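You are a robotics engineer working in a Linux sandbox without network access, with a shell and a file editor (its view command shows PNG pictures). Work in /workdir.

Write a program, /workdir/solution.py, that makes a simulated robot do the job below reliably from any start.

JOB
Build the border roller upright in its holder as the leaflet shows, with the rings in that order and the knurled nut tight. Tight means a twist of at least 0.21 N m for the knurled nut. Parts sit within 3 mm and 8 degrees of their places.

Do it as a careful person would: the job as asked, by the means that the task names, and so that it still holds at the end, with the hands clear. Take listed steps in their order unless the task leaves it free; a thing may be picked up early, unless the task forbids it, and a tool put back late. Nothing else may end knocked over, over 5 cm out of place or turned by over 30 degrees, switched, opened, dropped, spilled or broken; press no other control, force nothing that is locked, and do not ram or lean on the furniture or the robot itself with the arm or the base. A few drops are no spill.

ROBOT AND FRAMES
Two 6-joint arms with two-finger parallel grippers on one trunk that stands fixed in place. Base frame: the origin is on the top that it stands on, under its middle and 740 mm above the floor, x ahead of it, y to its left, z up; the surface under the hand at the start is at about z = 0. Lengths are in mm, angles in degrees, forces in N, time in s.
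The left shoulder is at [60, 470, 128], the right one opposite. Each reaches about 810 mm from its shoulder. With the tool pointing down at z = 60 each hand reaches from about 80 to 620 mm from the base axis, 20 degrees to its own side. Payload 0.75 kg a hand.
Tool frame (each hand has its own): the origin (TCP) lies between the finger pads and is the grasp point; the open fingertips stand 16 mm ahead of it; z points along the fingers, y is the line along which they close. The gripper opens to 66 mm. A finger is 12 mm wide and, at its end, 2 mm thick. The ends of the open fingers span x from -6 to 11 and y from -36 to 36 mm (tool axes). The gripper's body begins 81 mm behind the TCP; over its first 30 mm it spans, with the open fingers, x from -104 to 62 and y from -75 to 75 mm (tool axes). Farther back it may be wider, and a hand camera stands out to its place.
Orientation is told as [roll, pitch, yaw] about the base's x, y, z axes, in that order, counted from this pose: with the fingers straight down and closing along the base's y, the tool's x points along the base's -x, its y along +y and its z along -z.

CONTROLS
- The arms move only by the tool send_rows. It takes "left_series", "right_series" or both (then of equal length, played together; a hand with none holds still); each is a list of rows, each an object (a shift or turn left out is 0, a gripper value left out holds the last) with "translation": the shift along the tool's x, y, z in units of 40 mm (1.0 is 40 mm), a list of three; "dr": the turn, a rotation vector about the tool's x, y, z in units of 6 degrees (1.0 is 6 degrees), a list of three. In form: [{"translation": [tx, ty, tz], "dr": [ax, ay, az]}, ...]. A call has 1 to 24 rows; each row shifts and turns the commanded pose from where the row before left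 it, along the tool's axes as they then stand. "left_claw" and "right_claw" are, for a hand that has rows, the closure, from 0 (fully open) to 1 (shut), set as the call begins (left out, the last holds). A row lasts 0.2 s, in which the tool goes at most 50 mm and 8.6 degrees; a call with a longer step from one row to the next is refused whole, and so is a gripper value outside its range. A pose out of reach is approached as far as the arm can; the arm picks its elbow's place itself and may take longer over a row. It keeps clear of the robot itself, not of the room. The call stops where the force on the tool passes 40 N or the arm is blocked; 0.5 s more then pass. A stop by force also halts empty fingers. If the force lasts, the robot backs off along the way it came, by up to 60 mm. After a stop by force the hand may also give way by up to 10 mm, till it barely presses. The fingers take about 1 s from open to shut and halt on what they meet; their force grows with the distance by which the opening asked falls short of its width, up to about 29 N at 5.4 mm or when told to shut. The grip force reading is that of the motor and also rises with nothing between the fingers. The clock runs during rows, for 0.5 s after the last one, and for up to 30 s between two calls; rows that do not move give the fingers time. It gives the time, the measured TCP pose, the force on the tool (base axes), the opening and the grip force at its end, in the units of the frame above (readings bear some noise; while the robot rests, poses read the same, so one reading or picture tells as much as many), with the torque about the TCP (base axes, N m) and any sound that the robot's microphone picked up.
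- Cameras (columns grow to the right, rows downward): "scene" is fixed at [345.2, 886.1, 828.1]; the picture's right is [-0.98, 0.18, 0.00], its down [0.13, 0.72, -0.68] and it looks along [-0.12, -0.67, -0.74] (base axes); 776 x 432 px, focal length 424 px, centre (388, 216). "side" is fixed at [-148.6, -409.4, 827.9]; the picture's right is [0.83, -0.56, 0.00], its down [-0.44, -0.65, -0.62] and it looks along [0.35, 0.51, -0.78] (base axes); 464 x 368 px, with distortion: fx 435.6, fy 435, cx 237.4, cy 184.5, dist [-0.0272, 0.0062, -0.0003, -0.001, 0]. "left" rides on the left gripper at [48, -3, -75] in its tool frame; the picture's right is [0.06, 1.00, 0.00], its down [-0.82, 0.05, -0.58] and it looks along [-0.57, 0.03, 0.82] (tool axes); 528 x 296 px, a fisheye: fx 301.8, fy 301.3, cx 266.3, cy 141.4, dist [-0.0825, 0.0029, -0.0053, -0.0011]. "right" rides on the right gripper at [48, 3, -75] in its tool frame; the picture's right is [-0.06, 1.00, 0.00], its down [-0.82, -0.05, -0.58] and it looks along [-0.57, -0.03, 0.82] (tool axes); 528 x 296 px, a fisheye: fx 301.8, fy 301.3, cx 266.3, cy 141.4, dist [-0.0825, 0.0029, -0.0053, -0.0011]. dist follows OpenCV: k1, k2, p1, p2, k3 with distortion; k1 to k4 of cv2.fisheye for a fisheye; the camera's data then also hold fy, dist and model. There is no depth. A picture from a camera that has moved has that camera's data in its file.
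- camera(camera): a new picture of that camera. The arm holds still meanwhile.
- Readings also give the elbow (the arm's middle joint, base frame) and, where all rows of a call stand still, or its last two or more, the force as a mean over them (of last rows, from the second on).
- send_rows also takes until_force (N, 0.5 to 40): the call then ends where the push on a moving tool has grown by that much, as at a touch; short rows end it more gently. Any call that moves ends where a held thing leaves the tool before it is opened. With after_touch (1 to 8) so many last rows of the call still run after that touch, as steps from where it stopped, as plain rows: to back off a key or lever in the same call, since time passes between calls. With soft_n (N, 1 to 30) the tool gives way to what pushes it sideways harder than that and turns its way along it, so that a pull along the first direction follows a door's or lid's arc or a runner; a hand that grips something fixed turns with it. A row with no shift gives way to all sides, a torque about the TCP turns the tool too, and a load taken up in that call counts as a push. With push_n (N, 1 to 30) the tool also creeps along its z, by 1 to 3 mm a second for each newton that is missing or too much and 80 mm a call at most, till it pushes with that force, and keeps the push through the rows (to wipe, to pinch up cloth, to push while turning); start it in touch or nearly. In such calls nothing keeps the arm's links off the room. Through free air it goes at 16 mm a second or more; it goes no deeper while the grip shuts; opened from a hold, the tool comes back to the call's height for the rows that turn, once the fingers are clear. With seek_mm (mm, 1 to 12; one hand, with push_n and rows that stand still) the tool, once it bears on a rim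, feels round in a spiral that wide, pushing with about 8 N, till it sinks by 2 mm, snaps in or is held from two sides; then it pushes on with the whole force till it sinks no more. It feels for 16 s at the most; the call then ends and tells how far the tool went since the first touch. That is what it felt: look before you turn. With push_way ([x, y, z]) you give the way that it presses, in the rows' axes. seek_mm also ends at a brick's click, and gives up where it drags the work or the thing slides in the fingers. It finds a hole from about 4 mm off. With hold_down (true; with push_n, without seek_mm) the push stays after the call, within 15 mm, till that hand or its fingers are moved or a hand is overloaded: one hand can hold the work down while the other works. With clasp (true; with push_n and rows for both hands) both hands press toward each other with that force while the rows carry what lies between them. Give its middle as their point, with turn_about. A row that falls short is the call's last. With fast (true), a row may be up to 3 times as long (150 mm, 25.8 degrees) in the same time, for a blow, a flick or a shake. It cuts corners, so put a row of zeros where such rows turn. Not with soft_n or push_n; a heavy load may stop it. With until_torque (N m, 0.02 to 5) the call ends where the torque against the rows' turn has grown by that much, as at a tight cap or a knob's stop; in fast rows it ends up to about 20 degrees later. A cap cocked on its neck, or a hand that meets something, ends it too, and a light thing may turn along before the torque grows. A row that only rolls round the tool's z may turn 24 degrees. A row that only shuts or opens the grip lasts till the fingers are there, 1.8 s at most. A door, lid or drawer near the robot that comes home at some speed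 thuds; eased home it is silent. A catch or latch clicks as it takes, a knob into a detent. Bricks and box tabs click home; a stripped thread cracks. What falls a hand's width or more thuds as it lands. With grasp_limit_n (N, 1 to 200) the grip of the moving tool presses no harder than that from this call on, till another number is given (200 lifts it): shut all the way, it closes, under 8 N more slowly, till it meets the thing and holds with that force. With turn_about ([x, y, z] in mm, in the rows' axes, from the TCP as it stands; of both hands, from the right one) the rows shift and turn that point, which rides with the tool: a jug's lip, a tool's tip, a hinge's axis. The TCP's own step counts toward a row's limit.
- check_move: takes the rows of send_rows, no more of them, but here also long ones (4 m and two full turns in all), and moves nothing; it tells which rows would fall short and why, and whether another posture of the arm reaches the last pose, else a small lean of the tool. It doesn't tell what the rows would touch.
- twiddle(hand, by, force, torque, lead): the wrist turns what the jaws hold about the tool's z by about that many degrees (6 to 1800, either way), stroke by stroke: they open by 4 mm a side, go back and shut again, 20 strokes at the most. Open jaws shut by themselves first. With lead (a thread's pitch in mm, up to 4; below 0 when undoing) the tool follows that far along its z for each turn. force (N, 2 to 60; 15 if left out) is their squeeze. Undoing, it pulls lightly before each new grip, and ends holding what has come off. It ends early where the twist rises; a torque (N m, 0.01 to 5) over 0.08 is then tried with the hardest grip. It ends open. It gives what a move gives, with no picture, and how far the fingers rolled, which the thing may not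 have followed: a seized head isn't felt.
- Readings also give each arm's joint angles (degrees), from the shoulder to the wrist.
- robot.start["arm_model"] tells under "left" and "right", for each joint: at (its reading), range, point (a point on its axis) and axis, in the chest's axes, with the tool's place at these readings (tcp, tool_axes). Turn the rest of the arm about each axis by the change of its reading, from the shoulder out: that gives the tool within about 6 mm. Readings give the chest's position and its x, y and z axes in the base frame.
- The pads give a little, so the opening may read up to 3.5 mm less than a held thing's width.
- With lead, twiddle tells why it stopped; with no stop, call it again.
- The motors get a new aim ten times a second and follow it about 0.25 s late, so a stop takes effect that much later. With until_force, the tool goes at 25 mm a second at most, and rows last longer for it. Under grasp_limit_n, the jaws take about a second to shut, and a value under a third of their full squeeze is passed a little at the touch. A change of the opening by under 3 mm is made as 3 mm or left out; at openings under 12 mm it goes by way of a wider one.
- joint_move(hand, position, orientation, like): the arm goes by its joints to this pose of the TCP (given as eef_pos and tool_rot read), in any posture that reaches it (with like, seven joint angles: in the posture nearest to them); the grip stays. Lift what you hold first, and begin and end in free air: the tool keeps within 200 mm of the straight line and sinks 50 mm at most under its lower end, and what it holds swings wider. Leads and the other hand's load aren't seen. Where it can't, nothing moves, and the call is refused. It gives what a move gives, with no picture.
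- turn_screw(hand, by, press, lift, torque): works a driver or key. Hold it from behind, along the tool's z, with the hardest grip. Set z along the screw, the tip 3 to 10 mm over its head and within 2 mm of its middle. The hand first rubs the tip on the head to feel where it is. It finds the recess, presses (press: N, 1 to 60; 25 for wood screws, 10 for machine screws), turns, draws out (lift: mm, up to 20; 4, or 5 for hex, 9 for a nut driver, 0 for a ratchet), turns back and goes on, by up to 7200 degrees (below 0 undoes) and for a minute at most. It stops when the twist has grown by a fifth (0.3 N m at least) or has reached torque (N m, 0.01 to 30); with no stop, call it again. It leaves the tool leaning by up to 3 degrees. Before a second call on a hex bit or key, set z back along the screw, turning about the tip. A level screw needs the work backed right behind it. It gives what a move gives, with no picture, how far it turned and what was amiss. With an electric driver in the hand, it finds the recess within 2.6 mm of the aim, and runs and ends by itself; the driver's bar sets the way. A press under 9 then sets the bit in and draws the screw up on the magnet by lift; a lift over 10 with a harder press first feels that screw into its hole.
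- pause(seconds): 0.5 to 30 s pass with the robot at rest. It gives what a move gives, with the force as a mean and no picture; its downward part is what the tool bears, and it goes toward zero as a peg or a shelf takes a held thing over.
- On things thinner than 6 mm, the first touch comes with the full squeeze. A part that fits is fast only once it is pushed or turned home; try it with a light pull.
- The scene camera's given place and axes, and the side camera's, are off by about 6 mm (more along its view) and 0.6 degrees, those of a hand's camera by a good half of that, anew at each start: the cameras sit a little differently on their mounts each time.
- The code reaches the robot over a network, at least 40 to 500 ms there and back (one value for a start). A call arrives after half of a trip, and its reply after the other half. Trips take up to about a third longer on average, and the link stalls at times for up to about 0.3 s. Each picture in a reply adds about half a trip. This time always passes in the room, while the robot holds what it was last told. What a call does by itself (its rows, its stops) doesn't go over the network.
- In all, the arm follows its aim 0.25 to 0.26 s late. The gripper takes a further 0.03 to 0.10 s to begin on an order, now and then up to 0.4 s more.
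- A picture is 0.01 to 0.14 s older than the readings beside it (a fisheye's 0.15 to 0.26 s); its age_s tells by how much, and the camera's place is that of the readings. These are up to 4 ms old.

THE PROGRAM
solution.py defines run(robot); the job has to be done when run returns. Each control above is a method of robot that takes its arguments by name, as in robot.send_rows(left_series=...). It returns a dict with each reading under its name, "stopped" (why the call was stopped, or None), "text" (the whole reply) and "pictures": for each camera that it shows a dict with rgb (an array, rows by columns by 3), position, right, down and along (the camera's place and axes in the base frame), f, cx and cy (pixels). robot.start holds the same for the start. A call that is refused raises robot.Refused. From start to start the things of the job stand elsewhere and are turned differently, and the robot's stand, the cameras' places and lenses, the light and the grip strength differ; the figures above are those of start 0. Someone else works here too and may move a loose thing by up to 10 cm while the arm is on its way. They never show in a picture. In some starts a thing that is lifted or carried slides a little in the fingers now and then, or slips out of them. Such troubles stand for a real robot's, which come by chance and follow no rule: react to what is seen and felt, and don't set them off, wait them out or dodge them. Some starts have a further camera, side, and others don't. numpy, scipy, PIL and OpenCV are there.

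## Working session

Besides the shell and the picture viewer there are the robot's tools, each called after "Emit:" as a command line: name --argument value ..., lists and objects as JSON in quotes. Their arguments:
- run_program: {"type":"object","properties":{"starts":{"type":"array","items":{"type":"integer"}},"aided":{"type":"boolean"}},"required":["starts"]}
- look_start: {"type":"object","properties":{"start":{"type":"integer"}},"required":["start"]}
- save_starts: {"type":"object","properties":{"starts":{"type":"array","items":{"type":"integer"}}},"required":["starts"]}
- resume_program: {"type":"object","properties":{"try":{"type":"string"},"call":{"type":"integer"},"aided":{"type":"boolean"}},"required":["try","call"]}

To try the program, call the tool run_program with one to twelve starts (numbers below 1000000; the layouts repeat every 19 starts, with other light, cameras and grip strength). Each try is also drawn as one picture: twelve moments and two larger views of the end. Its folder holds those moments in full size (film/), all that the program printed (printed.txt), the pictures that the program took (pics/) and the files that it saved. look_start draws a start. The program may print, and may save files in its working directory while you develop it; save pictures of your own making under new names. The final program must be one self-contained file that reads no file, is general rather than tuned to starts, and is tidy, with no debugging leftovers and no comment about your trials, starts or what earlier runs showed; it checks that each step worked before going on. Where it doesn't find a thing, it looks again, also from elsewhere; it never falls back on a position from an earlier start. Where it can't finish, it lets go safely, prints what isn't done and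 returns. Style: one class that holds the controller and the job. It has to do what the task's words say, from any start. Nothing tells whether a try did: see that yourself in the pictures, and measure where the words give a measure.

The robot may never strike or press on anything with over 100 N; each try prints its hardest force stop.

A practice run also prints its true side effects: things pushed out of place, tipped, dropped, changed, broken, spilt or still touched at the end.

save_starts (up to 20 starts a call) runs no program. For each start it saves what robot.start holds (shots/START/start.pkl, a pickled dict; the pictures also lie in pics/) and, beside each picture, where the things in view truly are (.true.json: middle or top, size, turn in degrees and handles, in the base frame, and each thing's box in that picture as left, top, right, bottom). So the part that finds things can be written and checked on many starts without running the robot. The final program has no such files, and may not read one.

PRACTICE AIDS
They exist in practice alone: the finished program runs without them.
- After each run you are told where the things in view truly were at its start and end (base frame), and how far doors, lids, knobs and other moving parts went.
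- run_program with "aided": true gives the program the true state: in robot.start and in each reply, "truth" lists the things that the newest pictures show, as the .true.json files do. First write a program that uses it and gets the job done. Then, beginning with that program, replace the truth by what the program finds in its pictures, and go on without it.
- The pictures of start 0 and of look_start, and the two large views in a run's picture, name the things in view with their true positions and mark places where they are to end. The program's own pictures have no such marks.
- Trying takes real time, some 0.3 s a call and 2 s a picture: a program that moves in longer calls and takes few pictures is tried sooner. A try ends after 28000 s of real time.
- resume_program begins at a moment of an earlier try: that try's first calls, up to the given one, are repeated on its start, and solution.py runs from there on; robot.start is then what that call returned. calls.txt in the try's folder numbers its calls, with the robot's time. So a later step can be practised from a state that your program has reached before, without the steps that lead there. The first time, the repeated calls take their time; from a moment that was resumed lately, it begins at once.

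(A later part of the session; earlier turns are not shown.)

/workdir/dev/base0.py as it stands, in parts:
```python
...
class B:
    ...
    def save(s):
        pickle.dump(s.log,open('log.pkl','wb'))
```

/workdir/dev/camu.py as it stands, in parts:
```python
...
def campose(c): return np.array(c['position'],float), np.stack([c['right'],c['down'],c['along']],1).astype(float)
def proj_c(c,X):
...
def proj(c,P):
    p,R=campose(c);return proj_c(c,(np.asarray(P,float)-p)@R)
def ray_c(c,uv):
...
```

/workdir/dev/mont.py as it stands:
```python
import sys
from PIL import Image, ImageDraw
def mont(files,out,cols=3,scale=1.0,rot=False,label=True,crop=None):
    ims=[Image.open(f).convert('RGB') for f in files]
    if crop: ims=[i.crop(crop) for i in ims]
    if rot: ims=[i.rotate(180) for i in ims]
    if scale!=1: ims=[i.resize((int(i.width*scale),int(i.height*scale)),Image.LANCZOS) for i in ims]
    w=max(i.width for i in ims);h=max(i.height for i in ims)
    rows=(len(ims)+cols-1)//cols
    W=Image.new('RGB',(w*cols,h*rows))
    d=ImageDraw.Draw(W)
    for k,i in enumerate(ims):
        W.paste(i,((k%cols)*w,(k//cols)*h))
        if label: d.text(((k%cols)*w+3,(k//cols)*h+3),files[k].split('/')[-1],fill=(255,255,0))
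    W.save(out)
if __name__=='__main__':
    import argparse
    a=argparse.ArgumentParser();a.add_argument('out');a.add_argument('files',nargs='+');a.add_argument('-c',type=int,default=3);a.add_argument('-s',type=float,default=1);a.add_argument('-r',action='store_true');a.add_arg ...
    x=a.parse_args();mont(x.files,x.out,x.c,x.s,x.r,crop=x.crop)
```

```bash
cd /workdir/runs/004_start10; python3 - <<'E'
import pickle,numpy as np
L=pickle.load(open('log.pkl','rb'))
lines=open('printed.txt').read().split('\n')
k=0
for i,(n,kw,o) in enumerate(L):
    if n=='send_rows':
        t=o['text']
        extra=[l for l in t.split('\n') if not any(l.startswith(p) for p in('clock','left_','right_','chest','left joints','right joints'))]
        if extra or o['stopped']: print(i,o['stopped'],extra,o['right_joint angles'] if 'right_series' in kw else o['left_joint angles'])
print(set(k for n,kw,o in L for k in o))
print('x sweep')
for n,kw,o in L[2:2+34+32+32+17]:
    print(np.round(np.array(kw['left_series'][0]['translation'])*40,1), o['left_eef_pos'],o['left_tool_rot'],o['left_joint angles'],o['left_ft_force'])
E
```

```text
1 None ['left hand out of reach, approached as far as the arm can: row 5 (row 5: the arm is stretched; short by 5.0 mm and 0.0 degrees)'] [60.2, 50.8, 0.0, 13.4, 0.1, 116.1, 60.1]
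6 None ['left hand out of reach, approached as far as the arm can: row 1 (row 1: the arm is stretched; short by 3.0 mm and 0.0 degrees)'] [59.9, 50.7, 0.0, 13.7, 0.1, 115.7, 59.9]
56 None ['left hand out of reach, approached as far as the arm can: row 1 (row 1: the arm is stretched; short by 4.0 mm and 0.0 degrees)'] [60.9, 49.9, 0.0, 15.6, 0.0, 114.5, 60.8]
117 None ['left hand out of reach, approached as far as the arm can: row 15 (row 15: joint 6 at its end (1 is at the shoulder); short by 4.0 mm and 7.0 degrees)'] [62.1, 9.4, 0.0, 105.2, -7.5, 24.2, -174.6]
120 None ['left hand out of reach, approached as far as the arm can: row 1 (row 1: joint 6 at its end (1 is at the shoulder); short by 3.0 mm and 6.0 degrees)'] [62.1, 9.4, 0.0, 105.5, -8.8, 23.8, -174.5]
121 None ['left hand out of reach, approached as far as the arm can: row 1 (row 1: joint 6 at its end (1 is at the shoulder); short by 3.0 mm and 6.0 degrees)'] [62.2, 9.4, 0.0, 105.5, -8.9, 23.7, -174.5]
133 None ['left hand out of reach, approached as far as the arm can: row 13 (row 13: joint 6 at its end (1 is at the shoulder); short by 6.0 mm and 7.0 degrees)'] [57.3, 8.4, 0.0, 94.2, 4.3, 38.4, -175.1]
172 None ['left hand out of reach, approached as far as the arm can: row 12 (row 12: the arm is stretched; short by 11.0 mm and 5.0 degrees)'] [58.5, 44.4, 0.0, 13.7, -11.7, 111.3, -102.6]
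181 None ['left hand out of reach, approached as far as the arm can: row 14 (row 14: the arm is stretched; short by 7.0 mm and 4.0 degrees)'] [66.8, 51.0, 0.0, 14.3, -10.9, 96.4, -144.3]
190 None ['left hand out of reach, approached as far as the arm can: row 13 (row 13: the arm is stretched; short by 12.0 mm and 7.0 degrees)'] [66.6, 53.5, 0.0, 13.5, -4.5, 116.7, -58.1]
223 None ['left hand out of reach, approached as far as the arm can: row 3 (row 3: the arm is stretched; short by 11.0 mm and 4.0 degrees)'] [69.1, 59.1, 0.0, 15.5, 22.4, 110.6, 88.0]
226 None ['left hand out of reach, approached as far as the arm can: row 1 (row 1: the arm is stretched; short by 4.0 mm and 5.0 degrees)'] [69.1, 58.9, 0.0, 19.0, 22.1, 109.2, 86.0]
229 None ['left hand out of reach, approached as far as the arm can: row 1 (row 1: the arm is stretched; short by 10.0 mm and 5.0 degrees)'] [69.0, 58.6, 0.0, 16.4, 22.3, 110.4, 87.4]
265 None ['right hand out of reach, approached as far as the arm can: row 5 (row 5: the arm is stretched; short by 2.0 mm and 3.0 degrees)'] [50.3, 60.1, 0.0, 16.4, 23.0, 118.1, 75.4]
280 None ['right hand out of reach, approached as far as the arm can: row 6 (row 6: the arm is stretched; short by 17.0 mm and 5.0 degrees)'] [52.8, 58.5, 0.0, 14.6, 4.0, 101.8, 156.0]
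304 None ['right hand out of reach, approached as far as the arm can: row 9 (row 9: joint 6 at its end (1 is at the shoulder); short by 1.0 mm and 5.0 degrees)'] [55.6, 21.6, 0.0, 92.6, -1.1, 52.2, 175.1]
317 None ['right hand out of reach, approached as far as the arm can: row 1 (row 1: joint 6 at its end (1 is at the shoulder); short by 3.0 mm and 6.0 degrees)'] [58.1, 19.4, 0.0, 99.2, -10.2, 36.5, -175.6]
323 None ['right hand out of reach, approached as far as the arm can: row 3 (row 3: joint 6 at its end (1 is at the shoulder); short by 8.0 mm and 6.0 degrees)'] [62.4, 19.4, 0.0, 90.3, -14.2, 54.9, -175.0]
326 None ['right hand out of reach, approached as far as the arm can: row 1 (row 1: joint 6 at its end (1 is at the shoulder); short by 8.0 mm and 6.0 degrees)'] [62.8, 19.4, 0.0, 90.5, -14.6, 54.3, -175.1]
{'right_opening', 'right_joint angles', 'left_mean force', 'taken', 'chest axes', 'truth', 'left_ft_force', 'stopped', 'left hand out of reach, approached as far as the arm can', 'left_gripper_force', 'left_elbow', 'text', 'chest position', 'right_gripper_force', 'clock', 'right_mean force', 'right hand out of reach, approached as far as the arm can', 'right_tool_rot', 'right_eef_pos', 'left_eef_pos', 'pictures', 'left_tool_rot', 'left_joint angles', 'left_opening', "right joints allow a turn about the tool's z of", 'left_torque', "left joints allow a turn about the tool's z of", 'right_torque', 'right_elbow', 'right_ft_force'}
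x sweep
[-1.5  0.   0. ] [328.3, 2.1, 202.5] [0.2, 0.1, -0.1] [60.2, 50.8, 0.0, 13.4, 0.1, 116.0, 60.1] [-2.2, 4.5, 0.0]
[-1.5  0.   0. ] [328.6, 1.9, 201.8] [0.2, 0.1, -0.1] [60.2, 50.8, 0.0, 13.5, 0.1, 116.0, 60.1] [-1.6, 3.0, 0.7]
[-1.5  0.   0. ] [329.6, 2.2, 202.2] [0.0, 0.1, 0.0] [60.0, 50.7, 0.0, 13.7, 0.1, 115.8, 60.0] [-2.8, 4.2, 0.5]
[-1.5  0.   0. ] [330.7, 2.7, 201.7] [0.1, 0.1, 0.0] [59.9, 50.7, 0.0, 13.7, 0.1, 115.7, 59.9] [-2.7, 5.0, 1.0]
[-1.5  0.   0. ] [330.8, 2.6, 201.7] [0.1, 0.1, 0.0] [59.9, 50.7, 0.0, 13.7, 0.1, 115.7, 59.9] [-3.4, 4.6, 0.2]
[-1.5  0.   0. ] [331.9, 3.0, 201.3] [0.0, 0.0, 0.0] [59.8, 50.7, 0.0, 13.9, 0.1, 115.5, 59.8] [-2.7, 5.4, 0.0]
[-1.5  0.   0. ] [332.9, 3.5, 201.0] [0.1, 0.1, 0.0] [59.7, 50.7, 0.0, 13.9, 0.1, 115.5, 59.7] [-3.1, 4.9, 0.5]
[-1.5  0.   0. ] [334.0, 4.0, 200.8] [0.0, 0.0, 0.0] [59.5, 51.1, 0.0, 13.0, 0.1, 115.9, 59.5] [-0.8, 1.0, 1.6]
[1.5 0.  0. ] [334.0, 4.0, 200.7] [0.0, 0.0, 0.0] [59.5, 51.0, 0.0, 13.3, 0.1, 115.8, 59.5] [-1.8, 1.9, 0.5]
[1.5 0.  0. ] [333.9, 3.5, 186.5] [1.4, 0.9, 0.0] [59.5, 49.9, 0.0, 18.5, 0.1, 113.3, 59.5] [7.9, -13.3, 0.1]
[1.5 0.  0. ] [333.1, 3.6, 187.2] [1.2, 0.7, 0.0] [59.7, 48.6, 0.0, 20.9, 0.1, 111.9, 59.7] [10.3, -16.7, 4.5]
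[1.5 0.  0. ] [331.6, 3.6, 187.6] [1.2, 0.7, 0.0] [59.8, 48.0, 0.0, 21.8, 0.1, 111.5, 59.8] [11.4, -17.3, 3.8]
[1.5 0.  0. ] [330.0, 3.6, 188.2] [1.1, 0.7, 0.0] [59.9, 47.3, 0.0, 23.1, 0.1, 110.9, 59.9] [11.4, -19.1, 5.4]
[1.5 0.  0. ] [328.8, 3.7, 188.1] [1.2, 0.7, 0.0] [60.0, 46.9, 0.0, 24.1, 0.1, 110.5, 60.0] [11.4, -19.9, 5.1]
[1.5 0.  0. ] [327.2, 3.7, 188.3] [1.1, 0.7, 0.0] [60.2, 46.1, 0.0, 25.5, 0.1, 109.8, 60.1] [11.3, -19.7, 5.6]
[1.5 0.  0. ] [325.8, 3.7, 187.3] [1.2, 0.7, 0.0] [60.3, 45.5, 0.0, 26.8, 0.1, 109.1, 60.3] [10.6, -18.0, 4.7]
[1.5 0.  0. ] [324.3, 3.8, 187.6] [1.2, 0.7, 0.0] [60.5, 45.0, 0.0, 27.7, 0.1, 108.7, 60.4] [12.4, -21.0, 6.0]
[1.5 0.  0. ] [322.4, 3.7, 188.2] [1.1, 0.6, 0.0] [60.6, 44.5, 0.0, 28.5, 0.1, 108.3, 60.6] [12.6, -21.8, 5.8]
[1.5 0.  0. ] [320.3, 3.3, 188.3] [1.2, 0.7, 0.0] [60.8, 44.2, 0.0, 29.1, 0.1, 108.1, 60.8] [12.2, -21.8, 5.7]
[1.5 0.  0. ] [318.9, 3.3, 187.7] [1.2, 0.7, 0.0] [61.0, 43.7, 0.0, 30.0, 0.1, 107.6, 61.0] [12.4, -21.5, 6.2]
[1.5 0.  0. ] [317.7, 3.9, 188.5] [1.2, 0.7, 0.0] [61.1, 43.1, 0.0, 31.1, 0.1, 107.2, 61.0] [12.5, -21.5, 7.4]
[1.5 0.  0. ] [316.5, 3.4, 188.7] [1.1, 0.6, 0.0] [61.2, 43.0, 0.0, 31.2, 0.1, 107.1, 61.2] [11.4, -21.7, 6.4]
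[1.5 0.  0. ] [314.3, 3.6, 188.1] [1.2, 0.6, 0.0] [61.4, 42.5, 0.0, 32.2, 0.0, 106.6, 61.4] [12.1, -22.1, 5.8]
[1.5 0.  0. ] [312.8, 3.3, 187.6] [1.2, 0.6, 0.0] [61.5, 42.1, 0.0, 33.0, 0.0, 106.2, 61.5] [12.2, -21.8, 6.8]
[-1.5  0.   0. ] [312.8, 3.6, 188.8] [1.1, 0.6, 0.0] [61.5, 42.0, 0.0, 33.0, 0.0, 106.3, 61.5] [-0.9, 1.9, -5.0]
[-1.5  0.   0. ] [313.0, 3.3, 191.2] [0.8, 0.4, 0.0] [61.5, 42.0, 0.0, 32.6, 0.0, 106.4, 61.5] [-3.2, 5.2, -6.6]
[-1.5  0.   0. ] [314.4, 3.7, 196.0] [0.3, 0.2, 0.0] [61.4, 41.9, 0.0, 31.7, 0.0, 106.8, 61.4] [-7.0, 10.6, -6.6]
[-1.5  0.   0. ] [315.7, 4.3, 198.7] [0.1, 0.1, 0.0] [61.3, 41.9, 0.0, 31.3, 0.0, 107.0, 61.2] [-8.6, 15.3, -7.3]
[-1.5  0.   0. ] [317.5, 4.5, 200.6] [0.0, 0.0, 0.0] [61.1, 42.2, 0.0, 30.3, 0.0, 107.5, 61.1] [-9.5, 16.8, -7.7]
[-1.5  0.   0. ] [318.5, 3.5, 200.9] [-0.1, 0.0, 0.0] [61.0, 43.0, 0.0, 28.7, 0.0, 108.2, 61.0] [-9.8, 17.5, -7.5]
[-1.5  0.   0. ] [320.1, 3.3, 200.2] [0.0, 0.0, 0.0] [60.8, 43.6, 0.0, 27.9, 0.0, 108.6, 60.8] [-9.3, 15.6, -6.8]
[-1.5  0.   0. ] [321.3, 3.8, 200.4] [0.0, 0.0, 0.0] [60.7, 43.7, 0.0, 27.6, 0.0, 108.7, 60.7] [-9.6, 16.8, -6.7]
[0.  1.5 0. ] [322.6, 4.5, 195.9] [0.4, 0.2, 0.0] [60.6, 43.8, 0.0, 28.2, 0.0, 108.4, 60.5] [6.6, -12.3, 4.7]
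[0.  1.5 0. ] [322.7, 4.7, 194.1] [0.6, 0.3, 0.0] [60.6, 43.8, 0.0, 28.5, 0.0, 108.3, 60.5] [8.0, -14.6, 5.7]
[0.  1.5 0. ] [323.0, 6.7, 187.7] [1.2, 0.7, 0.0] [60.4, 43.2, 0.0, 31.1, 0.0, 107.1, 60.4] [12.3, -21.3, 5.9]
[0.  1.5 0. ] [322.8, 8.0, 188.6] [1.1, 0.6, 0.0] [60.4, 42.6, 0.0, 32.0, 0.0, 106.7, 60.3] [11.2, -22.5, 6.8]
[0.  1.5 0. ] [323.3, 10.2, 188.4] [1.2, 0.6, 0.0] [60.2, 41.8, 0.0, 33.5, 0.0, 106.1, 60.2] [12.5, -22.1, 6.2]
[0.  1.5 0. ] [323.2, 11.6, 188.4] [1.2, 0.6, 0.0] [60.1, 41.2, 0.0, 34.6, 0.0, 105.6, 60.1] [12.5, -21.9, 5.6]
[0.  1.5 0. ] [323.0, 12.7, 188.6] [1.1, 0.6, 0.0] [60.1, 40.7, 0.0, 35.6, 0.0, 105.1, 60.1] [12.4, -21.4, 6.5]
[0.  1.5 0. ] [323.0, 14.2, 188.3] [1.1, 0.6, 0.0] [60.0, 40.1, 0.0, 36.5, 0.0, 104.6, 60.0] [11.8, -21.9, 6.8]
[ 0.  -1.5  0. ] [323.0, 14.3, 188.5] [1.1, 0.6, 0.0] [60.0, 40.1, 0.0, 36.6, 0.0, 104.6, 60.0] [0.6, -1.9, -4.3]
[ 0.  -1.5  0. ] [323.5, 13.5, 195.7] [0.4, 0.2, 0.0] [60.0, 40.0, 0.0, 35.3, 0.0, 105.2, 60.0] [-6.7, 9.4, -6.5]
[ 0.  -1.5  0. ] [323.7, 13.1, 200.8] [0.0, 0.0, 0.0] [60.0, 40.1, 0.0, 34.2, 0.0, 105.7, 60.0] [-9.6, 16.8, -7.9]
[ 0.  -1.5  0. ] [324.1, 12.0, 201.1] [0.0, 0.0, 0.0] [60.0, 40.6, 0.0, 33.1, 0.0, 106.2, 60.0] [-9.7, 17.1, -6.9]
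[ 0.  -1.5  0. ] [324.6, 10.4, 200.6] [-0.1, -0.1, 0.0] [60.1, 41.4, 0.0, 31.8, 0.0, 106.7, 60.1] [-9.9, 17.6, -7.9]
[ 0.  -1.5  0. ] [324.2, 8.8, 201.1] [0.0, 0.0, 0.0] [60.2, 42.1, 0.0, 30.4, 0.0, 107.5, 60.2] [-8.9, 16.8, -6.8]
[ 0.  -1.5  0. ] [324.6, 6.6, 200.4] [-0.1, -0.1, 0.0] [60.2, 43.0, 0.0, 28.9, 0.0, 108.1, 60.2] [-9.0, 17.4, -6.5]
[ 0.  -1.5  0. ] [324.7, 6.1, 200.4] [0.0, 0.0, 0.0] [60.3, 43.5, 0.0, 28.0, 0.0, 108.6, 60.3] [-9.7, 16.4, -7.9]
[ 0.  -1.5  0. ] [324.4, 4.2, 201.1] [-0.1, -0.1, 0.0] [60.4, 44.5, 0.0, 25.9, 0.0, 109.6, 60.4] [-7.9, 15.7, -6.2]
[ 0.  -1.5  0. ] [324.9, 2.9, 201.6] [0.0, 0.0, 0.0] [60.5, 45.6, 0.0, 23.8, 0.0, 110.6, 60.4] [-7.8, 14.7, -6.2]
[ 0.  -1.5  0. ] [324.2, 1.0, 201.0] [0.0, 0.0, 0.0] [60.6, 46.8, 0.0, 21.5, 0.0, 111.6, 60.6] [-6.6, 14.3, -4.5]
[ 0.  -1.5  0. ] [324.6, -0.5, 200.2] [0.0, 0.0, 0.0] [60.7, 48.2, 0.0, 18.9, 0.0, 112.9, 60.6] [-7.0, 10.6, -4.7]
[ 0.  -1.5  0. ] [324.7, -1.6, 201.3] [-0.1, -0.1, 0.0] [60.7, 49.8, 0.0, 15.6, 0.0, 114.5, 60.7] [-3.0, 7.6, -1.7]
[ 0.  -1.5  0. ] [323.5, -2.3, 200.6] [-0.1, -0.1, 0.0] [60.8, 49.9, 0.0, 15.6, 0.0, 114.5, 60.8] [-3.6, 7.2, -1.2]
[ 0.  -1.5  0. ] [323.4, -2.3, 200.6] [-0.1, -0.1, 0.0] [60.9, 49.9, 0.0, 15.6, 0.0, 114.5, 60.8] [-4.1, 6.8, -1.3]
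[ 0.  -1.5  0. ] [323.3, -3.5, 201.0] [-0.2, -0.1, 0.0] [60.9, 50.7, 0.0, 13.9, 0.0, 115.2, 60.9] [-1.0, 3.4, 1.1]
[0.  1.5 0. ] [323.2, -2.8, 200.0] [0.0, 0.0, 0.0] [60.9, 50.0, 0.0, 15.4, 0.0, 114.6, 60.9] [0.3, -0.5, 2.0]
[0.  1.5 0. ] [323.2, -3.2, 187.0] [1.2, 0.6, 0.0] [60.9, 49.3, 0.0, 19.5, 0.0, 112.5, 60.9] [9.0, -16.5, 2.3]
[0.  1.5 0. ] [322.4, -2.0, 187.1] [1.2, 0.6, 0.0] [60.9, 48.0, 0.0, 22.1, 0.0, 111.2, 60.9] [10.5, -19.2, 4.2]
[0.  1.5 0. ] [321.8, -0.8, 186.8] [1.2, 0.6, 0.0] [60.9, 46.9, 0.0, 24.3, 0.0, 110.3, 60.9] [11.7, -19.9, 5.3]
[0.  1.5 0. ] [321.4, 0.5, 187.2] [1.2, 0.6, 0.0] [60.9, 45.8, 0.0, 26.2, 0.0, 109.3, 60.8] [11.1, -21.8, 5.0]
[0.  1.5 0. ] [321.6, 2.5, 187.6] [1.2, 0.6, 0.0] [60.8, 44.7, 0.0, 28.2, 0.0, 108.4, 60.7] [12.0, -20.6, 6.3]
[0.  1.5 0. ] [321.3, 3.8, 186.9] [1.2, 0.6, 0.0] [60.7, 44.0, 0.0, 29.7, 0.0, 107.7, 60.7] [12.4, -21.3, 6.7]
[0.  1.5 0. ] [322.4, 5.6, 187.3] [1.2, 0.6, 0.0] [60.6, 43.5, 0.0, 30.6, 0.0, 107.3, 60.5] [12.9, -22.2, 6.4]
[ 0.   0.  -1.5] [322.1, 6.2, 188.1] [1.2, 0.7, 0.0] [60.5, 43.4, 0.0, 30.6, 0.0, 107.4, 60.5] [-0.1, 0.3, -5.6]
[ 0.   0.  -1.5] [321.9, 6.2, 192.7] [0.9, 0.5, 0.0] [60.5, 43.3, 0.0, 29.8, 0.0, 107.9, 60.5] [-2.4, 4.5, -4.7]
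[ 0.   0.  -1.5] [321.8, 6.7, 194.8] [0.8, 0.4, 0.0] [60.5, 43.3, 0.0, 29.5, 0.0, 108.2, 60.5] [-2.8, 4.6, -6.7]
[ 0.   0.  -1.5] [321.7, 7.0, 199.3] [0.6, 0.3, 0.0] [60.5, 43.2, 0.0, 28.7, 0.0, 108.7, 60.5] [-4.0, 8.6, -4.8]
[ 0.   0.  -1.5] [321.5, 7.1, 207.3] [-0.1, -0.1, 0.0] [60.5, 43.2, 0.0, 27.1, 0.0, 109.6, 60.5] [-9.2, 16.3, -7.4]
[ 0.   0.  -1.5] [321.4, 7.4, 208.6] [0.0, 0.0, 0.0] [60.5, 43.6, 0.0, 26.2, 0.0, 110.3, 60.5] [-9.8, 16.0, -7.5]
[ 0.   0.  -1.5] [321.6, 7.4, 209.8] [0.0, -0.1, 0.0] [60.5, 43.9, 0.0, 25.3, 0.0, 110.8, 60.5] [-9.4, 16.3, -7.0]
[ 0.   0.  -1.5] [321.5, 7.3, 211.7] [-0.1, -0.1, 0.0] [60.5, 44.3, 0.0, 24.2, 0.0, 111.5, 60.5] [-9.3, 15.9, -6.4]
[0.  0.  1.5] [321.6, 7.3, 211.5] [-0.1, -0.1, 0.0] [60.5, 44.3, 0.0, 24.1, 0.0, 111.5, 60.5] [-8.2, 14.8, -5.9]
[0.  0.  1.5] [322.3, 6.2, 201.6] [0.7, 0.3, 0.0] [60.5, 44.6, 0.0, 25.7, 0.0, 110.5, 60.5] [8.4, -14.7, 5.8]
[0.  0.  1.5] [322.4, 5.9, 201.4] [0.6, 0.3, 0.0] [60.5, 44.6, 0.0, 25.7, 0.0, 110.4, 60.5] [8.0, -13.6, 5.3]
[0.  0.  1.5] [322.8, 5.3, 195.1] [0.9, 0.5, 0.0] [60.5, 44.7, 0.0, 26.8, 0.0, 109.6, 60.5] [10.2, -17.9, 5.8]
[0.  0.  1.5] [322.7, 5.7, 191.8] [1.2, 0.6, 0.0] [60.5, 44.3, 0.0, 28.2, 0.0, 108.9, 60.5] [12.2, -21.3, 6.5]
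[0.  0.  1.5] [322.7, 5.8, 189.8] [1.2, 0.6, 0.0] [60.5, 44.0, 0.0, 29.2, 0.0, 108.2, 60.5] [12.6, -23.2, 6.5]
[0.  0.  1.5] [322.8, 5.6, 188.2] [1.2, 0.6, 0.0] [60.5, 43.7, 0.0, 30.0, 0.0, 107.7, 60.5] [13.1, -22.8, 6.6]
[0.  0.  1.5] [322.5, 5.8, 186.6] [1.2, 0.6, 0.0] [60.5, 43.3, 0.0, 31.1, 0.0, 107.0, 60.5] [13.2, -21.9, 6.8]
[0.  0.  1.5] [322.8, 5.6, 185.6] [1.1, 0.6, 0.0] [60.5, 43.3, 0.0, 31.2, 0.0, 106.7, 60.5] [12.5, -21.7, 5.5]
[0.  0.  1.5] [322.7, 5.5, 184.4] [1.2, 0.6, 0.0] [60.5, 43.1, 0.0, 31.9, 0.0, 106.3, 60.5] [13.2, -22.4, 6.1]
[0.  0.  1.5] [322.5, 6.1, 182.6] [1.2, 0.6, 0.0] [60.5, 42.7, 0.0, 33.0, 0.0, 105.7, 60.5] [7.4, -14.7, 2.6]
[0.  0.  1.5] [322.6, 5.6, 181.2] [1.2, 0.6, 0.0] [60.5, 42.7, 0.0, 33.3, 0.0, 105.4, 60.5] [14.1, -22.1, 5.8]
[0.  0.  1.5] [322.7, 6.2, 179.4] [1.2, 0.6, 0.0] [60.5, 42.3, 0.0, 34.3, 0.0, 104.8, 60.5] [11.9, -21.0, 4.6]
[0.  0.  1.5] [322.7, 5.9, 178.2] [1.2, 0.6, 0.0] [60.5, 42.3, 0.0, 34.6, 0.0, 104.5, 60.5] [12.4, -21.6, 5.9]
[0.  0.  1.5] [323.0, 5.5, 176.6] [1.2, 0.6, 0.0] [60.5, 42.3, 0.0, 34.9, 0.0, 104.2, 60.5] [12.4, -22.3, 5.7]
[0.  0.  1.5] [322.4, 6.2, 175.1] [1.2, 0.6, 0.0] [60.5, 41.8, 0.0, 36.1, 0.0, 103.5, 60.5] [12.4, -23.1, 5.9]
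[ 0.   0.  -1.5] [322.3, 6.7, 175.8] [1.3, 0.7, 0.0] [60.5, 41.8, 0.0, 36.1, 0.0, 103.6, 60.5] [0.0, 0.1, -5.3]
[ 0.   0.  -1.5] [322.2, 6.7, 178.9] [1.1, 0.6, 0.0] [60.5, 41.7, 0.0, 35.5, 0.0, 104.0, 60.5] [-2.3, 2.3, -4.8]
[ 0.   0.  -1.5] [322.1, 7.1, 181.3] [1.0, 0.5, 0.0] [60.5, 41.7, 0.0, 35.1, 0.0, 104.4, 60.5] [-0.9, 2.9, -4.8]
[ 0.   0.  -1.5] [322.1, 7.2, 184.2] [0.8, 0.4, 0.0] [60.5, 41.6, 0.0, 34.6, 0.0, 104.7, 60.5] [-2.8, 5.2, -4.9]
[ 0.   0.  -1.5] [322.0, 7.4, 187.5] [0.7, 0.3, 0.0] [60.5, 41.6, 0.0, 34.0, 0.0, 105.1, 60.5] [-4.1, 7.6, -6.0]
[ 0.   0.  -1.5] [321.5, 7.6, 191.6] [0.5, 0.2, 0.0] [60.5, 41.6, 0.0, 33.3, 0.0, 105.7, 60.5] [-6.0, 10.0, -6.1]
[ 0.   0.  -1.5] [321.9, 7.7, 197.2] [0.0, 0.0, 0.0] [60.5, 41.5, 0.0, 32.3, 0.0, 106.3, 60.5] [-9.1, 16.0, -7.4]
[ 0.   0.  -1.5] [321.6, 7.9, 199.3] [0.0, -0.1, 0.0] [60.5, 41.5, 0.0, 31.9, 0.0, 106.6, 60.5] [-9.7, 17.4, -6.3]
[0. 0. 0.] [321.8, 7.6, 199.7] [0.0, -0.1, 0.3] [60.5, 41.6, 0.0, 31.6, 0.0, 106.7, 60.8] [-8.4, 14.2, -6.0]
[0. 0. 0.] [321.8, 7.6, 199.7] [-0.1, -0.1, 0.6] [60.5, 41.6, 0.0, 31.6, 0.0, 106.7, 61.1] [-8.8, 15.1, -5.9]
[0. 0. 0.] [321.8, 7.6, 199.7] [-0.1, -0.1, 1.2] [60.5, 41.6, 0.0, 31.5, 0.0, 106.7, 61.6] [-8.6, 14.8, -6.5]
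[0. 0. 0.] [321.9, 7.5, 199.7] [-0.1, -0.1, 1.7] [60.5, 41.7, 0.0, 31.5, 0.0, 106.7, 62.1] [-9.1, 15.5, -5.5]
[0. 0. 0.] [321.9, 7.5, 199.7] [-0.1, -0.1, 1.7] [60.5, 41.7, 0.0, 31.5, 0.0, 106.7, 62.2] [-8.7, 15.2, -6.0]
[0. 0. 0.] [321.9, 7.4, 199.7] [-0.1, -0.1, 1.0] [60.5, 41.7, 0.0, 31.5, 0.0, 106.7, 61.5] [-8.4, 15.0, -5.5]
[0. 0. 0.] [322.0, 7.4, 199.7] [-0.1, -0.1, 0.6] [60.5, 41.7, 0.0, 31.4, 0.0, 106.7, 61.1] [-7.9, 14.8, -6.0]
[0. 0. 0.] [322.0, 7.4, 199.7] [-0.1, -0.1, 0.2] [60.5, 41.7, 0.0, 31.4, 0.0, 106.8, 60.7] [-8.1, 14.0, -6.2]
[0. 0. 0.] [322.1, 7.2, 199.0] [-0.1, -0.1, -0.5] [60.5, 41.8, 0.0, 31.4, 0.0, 106.7, 60.0] [3.6, -5.9, 4.2]
[0. 0. 0.] [322.1, 7.2, 198.6] [-0.1, -0.1, -0.8] [60.5, 41.7, 0.0, 31.6, 0.0, 106.6, 59.6] [-3.5, 6.0, -1.7]
[0. 0. 0.] [322.1, 7.2, 198.5] [0.0, -0.1, -1.3] [60.5, 41.8, 0.0, 31.6, 0.0, 106.6, 59.2] [-2.1, 3.7, -0.8]
[0. 0. 0.] [322.3, 7.2, 197.8] [0.1, 0.0, -1.9] [60.5, 41.8, 0.0, 31.7, 0.0, 106.6, 58.6] [6.3, -9.6, 5.9]
[0. 0. 0.] [322.3, 7.3, 197.7] [0.1, 0.0, -1.7] [60.5, 41.8, 0.0, 31.7, 0.0, 106.6, 58.8] [-2.4, 4.0, -1.3]
[0. 0. 0.] [322.3, 7.3, 197.7] [0.1, 0.0, -1.4] [60.5, 41.8, 0.0, 31.7, 0.0, 106.6, 59.1] [-1.5, 3.3, -0.8]
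[0. 0. 0.] [321.9, 7.8, 199.2] [0.0, -0.1, -0.8] [60.5, 41.7, 0.0, 31.4, 0.0, 106.8, 59.6] [-9.0, 16.5, -7.1]
[0. 0. 0.] [322.0, 7.6, 199.2] [0.0, -0.1, -0.4] [60.5, 41.9, 0.0, 31.2, 0.0, 106.9, 60.0] [-8.4, 14.5, -6.7]
[-0.3  0.1  4.9] [328.7, 10.3, 83.6] [11.2, 31.8, -141.8] [71.6, 37.6, 0.0, 67.7, -34.6, 76.9, -64.6] [4.6, -16.0, -2.1]Traceback (most recent call last):
  File "<stdin>", line 13, in <module>
KeyError: 'left_series'
```

```bash
cd /workdir/dev; cat > rect.py <<'E'
from camu import *
from PIL import Image
def rectify(c,cx,cy,z,half,res):
    n=int(2*half/res); g=(np.arange(n)-n/2+.5)*res
    X,Y=np.meshgrid(cx-g,cy-g,indexing='ij')
    uv=proj(c,np.stack([X,Y,np.full_like(X,z)],-1)).astype(np.float32)
    return cv2.remap(c['rgb'],uv[...,0],uv[...,1],cv2.INTER_CUBIC)
def pics(run):
    L=pickle.load(open(f'/workdir/runs/{run}/log.pkl','rb'));out=[];last=None
    for n,k,o in L:
        if 'left_eef_pos' in o: last=o
        if n=='camera': out.append((k['camera'],o['pictures'][k['camera']],last,o.get('truth')))
    return out
E
python3 - <<'E'
from rect import *
P=pics('003_start0')
a=rectify(P[1][1],285,160,30,70,.18);b=rectify(P[2][1],285,160,5,70,.18)
Image.fromarray(np.hstack([a,b])).save('/tmp/m.png')
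E
```

```text
(no output)
```

View /tmp/m.png

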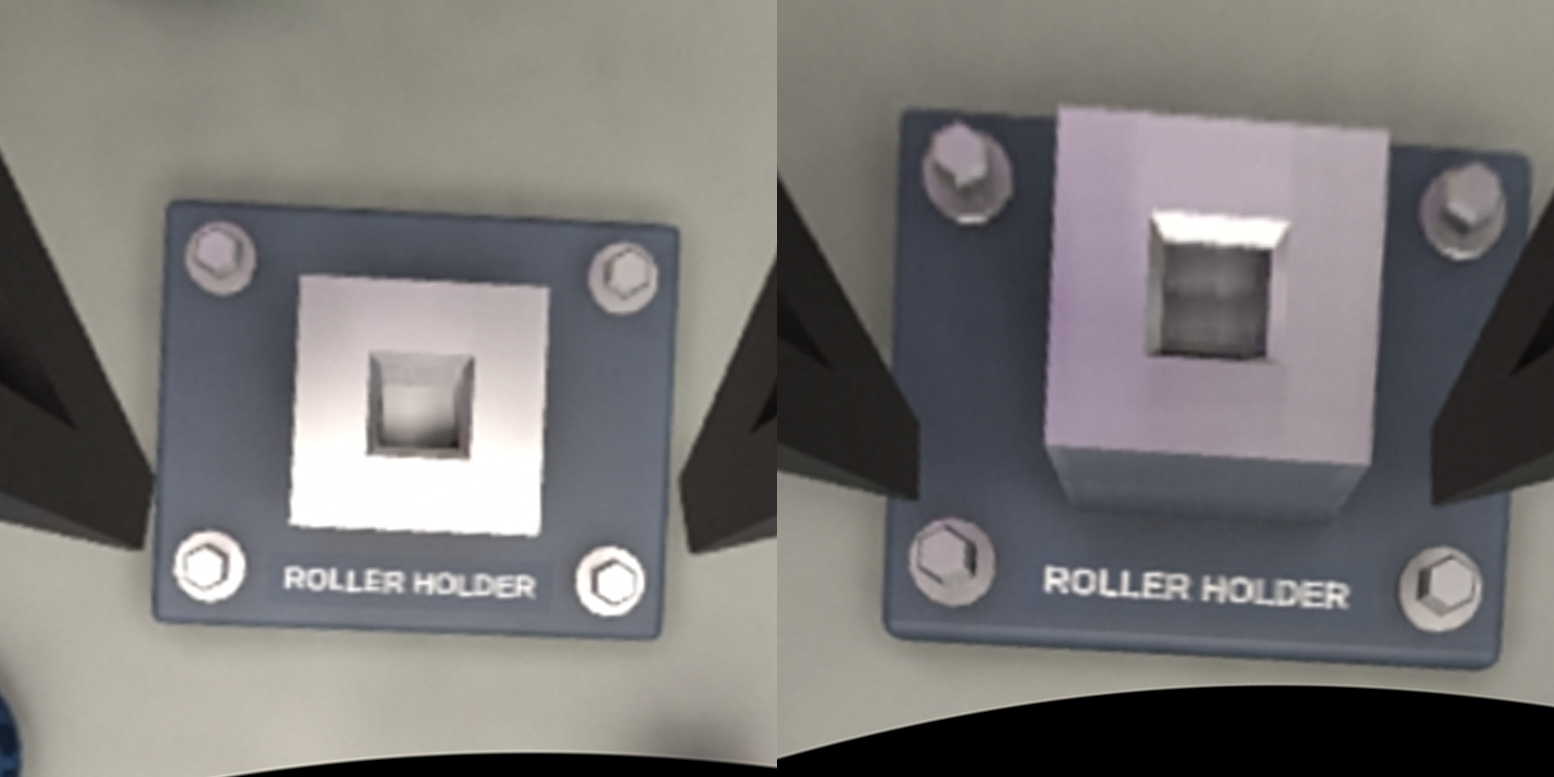

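```bash
cd /workdir/dev; cat > ba.py <<'E'
from rect import *
from scipy.spatial.transform import Rotation as Rot
from scipy.optimize import least_squares
from scipy import sparse
def rz(a): return Rot.from_euler('z',a,degrees=True).as_matrix()
D0=dict(px=45,py=55,pt=6,pr=2.,b=22,hb=30,s=9.4,bx=33,by=43,wr=7.5,wz=7,rr=24.3,rh=9.3,dr=25.3,sr=19.)
def square(hx,hy,z,n,lim=.85):
    t=np.linspace(-lim,lim,n);P=[];T=[];N=[]
    for sx in(1,-1):
        P+=[np.c_[np.full(n,sx*hx),t*hy,np.full(n,z)],np.c_[t*hx,np.full(n,sx*hy),np.full(n,z)]]
        T+=[np.tile([0,1,0],(n,1)),np.tile([1,0,0],(n,1))];N+=[np.tile([sx,0,0],(n,1)),np.tile([0,sx,0],(n,1))]
    return np.vstack(P).astype(float),np.vstack(T).astype(float),np.vstack(N).astype(float)
def circle(r,z,n,c=(0,0)):
    a=np.arange(n)*2*np.pi/n;N=np.c_[np.cos(a),np.sin(a),0*a]
    return N*r+[c[0],c[1],z],np.c_[-N[:,1],N[:,0],0*a],N
def holder(D,eye):
    out=[]
    P,T,N=square(D['b'],D['b'],D['hb'],14);out.append((P,T,np.ones(len(P),bool),0))
    P,T,N=square(D['s'],D['s'],D['hb'],6,.75);out.append((P,T,np.ones(len(P),bool),1))
    def clear(P):
        ok=np.ones(len(P),bool)
        for f in np.linspace(0,1,6):
            z=P[:,2]+(D0['hb']-P[:,2])*f;Q=P+(eye-P)*((z-P[:,2])/(eye[2]-P[:,2]))[:,None]
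            ok&=np.abs(Q[:,:2]).max(1)>D0['b']+3
        return ok
    r=D['pr'];P,T,N=square(D['px']-r,D['py']-r,0,20,.9)
    near=((eye-P)*N).sum(1)>0
    P[:,2]=np.where(near,r,D['pt']-r);n=np.cross(T,eye-P);n/=np.linalg.norm(n,axis=1)[:,None];n*=np.sign((n*N).sum(1))[:,None]
    P=P+n*r;out.append((P,T,clear(P),2))
    for sx in(1,-1):
        for sy in(1,-1):
            P,T,N=circle(D['wr'],D['wz'],16,(sx*D['bx'],sy*D['by']))
            v=eye-P;far=(v*N).sum(1)/v[:,2]
            out.append((P,T,clear(P)&(far>-.3),3))
    return out
def things(D,truth,eye):
    out=[]
    for t in truth:
        n=t['name'];c=t['centre']
        if n.endswith('ring'): r,z,k=D['rr'],16,4
        elif n=='spacer': r,z,k=D['sr'],10,5
        else: continue
        P,T,N=circle(r,z,36,c[:2]);ok=np.ones(36,bool)
        if k==5:
            near=((eye-P)*N).sum(1)>0;P[near,2]=0
        out.append((P,T,ok,k))
    return out
def model(D,H,truth,eye):
    R=rz(H[2]);o=np.array([H[0],H[1],0])
    parts=[(P@R.T+o,T@R.T,ok,k) for P,T,ok,k in holder(D,(eye-o)@R)]+things(D,truth,eye)
    return np.vstack([p[0] for p in parts]),np.vstack([p[1] for p in parts]),np.concatenate([p[2] for p in parts]),np.concatenate([np.full(len(p[0]),p[3]) for p in parts])
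def samp(im,uv): 
    s=uv.shape[:-1];u=uv.reshape(-1,uv.shape[-2],2).astype(np.float32)
    o=cv2.remap(im,u[...,0],u[...,1],cv2.INTER_LINEAR,borderMode=cv2.BORDER_REPLICATE);return o.reshape(s+o.shape[2:])
def pn(c,p,R,P,T):
    uv=proj_c(c,(P-p)@R);t=proj_c(c,(P+T*.1-p)@R)-uv;t/=np.linalg.norm(t,axis=1)[:,None]+1e-12
    return uv,np.c_[-t[:,1],t[:,0]]
def fmask(ims):
    m=np.max([cv2.blur(i.max(2),(3,3)) for i in ims],0)<90
    return cv2.dilate(m.astype(np.uint8),np.ones((9,9)))==0
def valid(mask,uv):
    h,w=mask.shape;u=np.round(uv).astype(int);ok=(u[:,0]>3)&(u[:,0]<w-4)&(u[:,1]>3)&(u[:,1]<h-4)
    return ok&mask[np.clip(u[:,1],0,h-1),np.clip(u[:,0],0,w-1)]
def search(im,uv,n,rng):
    s=np.arange(-rng-1,rng+1.01,.5);pr=samp(im,uv[:,None]+n[:,None]*s[None,:,None])
    g=np.linalg.norm(pr[:,3:]-pr[:,:-3],axis=2);s=(s[3:]+s[:-3])/2
    pk=np.zeros_like(g);pk[:,1:-1]=np.where((g[:,1:-1]>=g[:,2:])&(g[:,1:-1]>=g[:,:-2]),g[:,1:-1],0)
    i=np.clip(np.argmax(pk*np.exp(-.5*(s/rng)**2),1),1,len(s)-2);k=np.arange(len(i))
    a,b,c=g[k,i-1],g[k,i],g[k,i+1];d=.5*(a-c)/np.minimum(a-2*b+c,-1e-6)
    return s[i]+.5*np.clip(d,-1,1),pk[k,i]
def prep(c): return cv2.GaussianBlur(c['rgb'].astype(np.float32),(0,0),.6)
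def coarse(c,im,mask,p,R,P,T,rng=44):
    gx=cv2.Sobel(im,-1,1,0)/8;gy=cv2.Sobel(im,-1,0,1)/8
    G=[cv2.GaussianBlur(np.minimum(np.linalg.norm(gx*np.cos(a)+gy*np.sin(a),axis=2),12)-.7*np.minimum(np.linalg.norm(-gx*np.sin(a)+gy*np.cos(a),axis=2),12),(0,0),1.5)*mask for a in np.arange(8)*np.pi/8]
    G=np.pad(np.array(G),((0,0),(2*rng,2*rng),(2*rng,2*rng)));best=(-1,)
    for ro in (-6,-4,-2,0,2,4,6):
      for sc in(-12,-6,0,6,12):
        R2=R@rz(ro);p2=p+R[:,2]*sc;uv,n=pn(c,p2,R2,P,T);b=np.round(np.arctan2(n[:,1],n[:,0])/np.pi*8).astype(int)%8;u=np.round(uv).astype(int)
        S=np.zeros((2*rng+1,2*rng+1),np.float32)
        for (x,y),k in zip(u,b):
            if -rng<=x<528+rng and -rng<=y<296+rng: S+=G[k,y+rng:y+3*rng+1,x+rng:x+3*rng+1]
        j=np.unravel_index(S.argmax(),S.shape)
        if S.max()>best[0]: best=(S.max(),R2,p2,np.array(j[::-1])-rng,uv.mean(0))
    _,R2,p2,d,m=best
    a,b=ray_c(c,m+d),ray_c(c,m);ax=np.cross(a,b)
    return p2,R2@Rot.from_rotvec(ax).as_matrix()
def fitpose(c,im,mask,p,R,fn,stages):
    for rng,sel in stages:
        P,T,ok,K=fn(p);uv,n=pn(c,p,R,P,T);ok=ok&valid(mask,uv)&np.isin(K,sel)&(((P-p)@R)[:,2]>0)
        if ok.sum()<20: return None
        d,g=search(im,uv,n,rng);ok&=g>8;tg=uv+n*d[:,None]
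        p0,R0=campose(c)
        def res(x):
            R2=R@Rot.from_rotvec(x[3:]/200).as_matrix()
            return np.r_[((proj_c(c,(P[ok]-p-x[:3])@R2)-tg[ok])*n[ok]).sum(1),(p+x[:3]-p0)/(15 if rng>2.5 else 100)]
        r=least_squares(res,np.zeros(6),loss='cauchy',f_scale=rng/5);p=p+r.x[:3];R=R@Rot.from_rotvec(r.x[3:]/200).as_matrix()
    return p,R,ok,tg,n,r.fun[:-3],K
def draw(c,p,R,P,ok,z=2):
    im=cv2.resize(c['rgb'],None,fx=z,fy=z,interpolation=cv2.INTER_CUBIC)
    for u in proj_c(c,(P[ok]-p)@R): cv2.circle(im,tuple(np.round(((u+.5)*z-.5)*16).astype(int)),12,(255,0,0),-1,cv2.LINE_AA,4)
    return im
E
cat > ba_run.py <<'E'
from ba import *
Ps=pics('004_start10');truth=Ps[0][3]
masks={h:fmask([c['rgb'] for hh,c,_,_ in Ps if hh==h]) for h in('left','right')}
D=dict(D0);H=np.array([328,-3,0.])
c=Ps[0][1]
from mont import *
ims=[]
for k in(0,1,2,3): ims.append(rectify(Ps[k][1],328,-3,6,150,.8))
Image.fromarray(np.hstack(ims)).save('/tmp/m.png')
E
python3 ba_run.py
```

```text
(no output)
```

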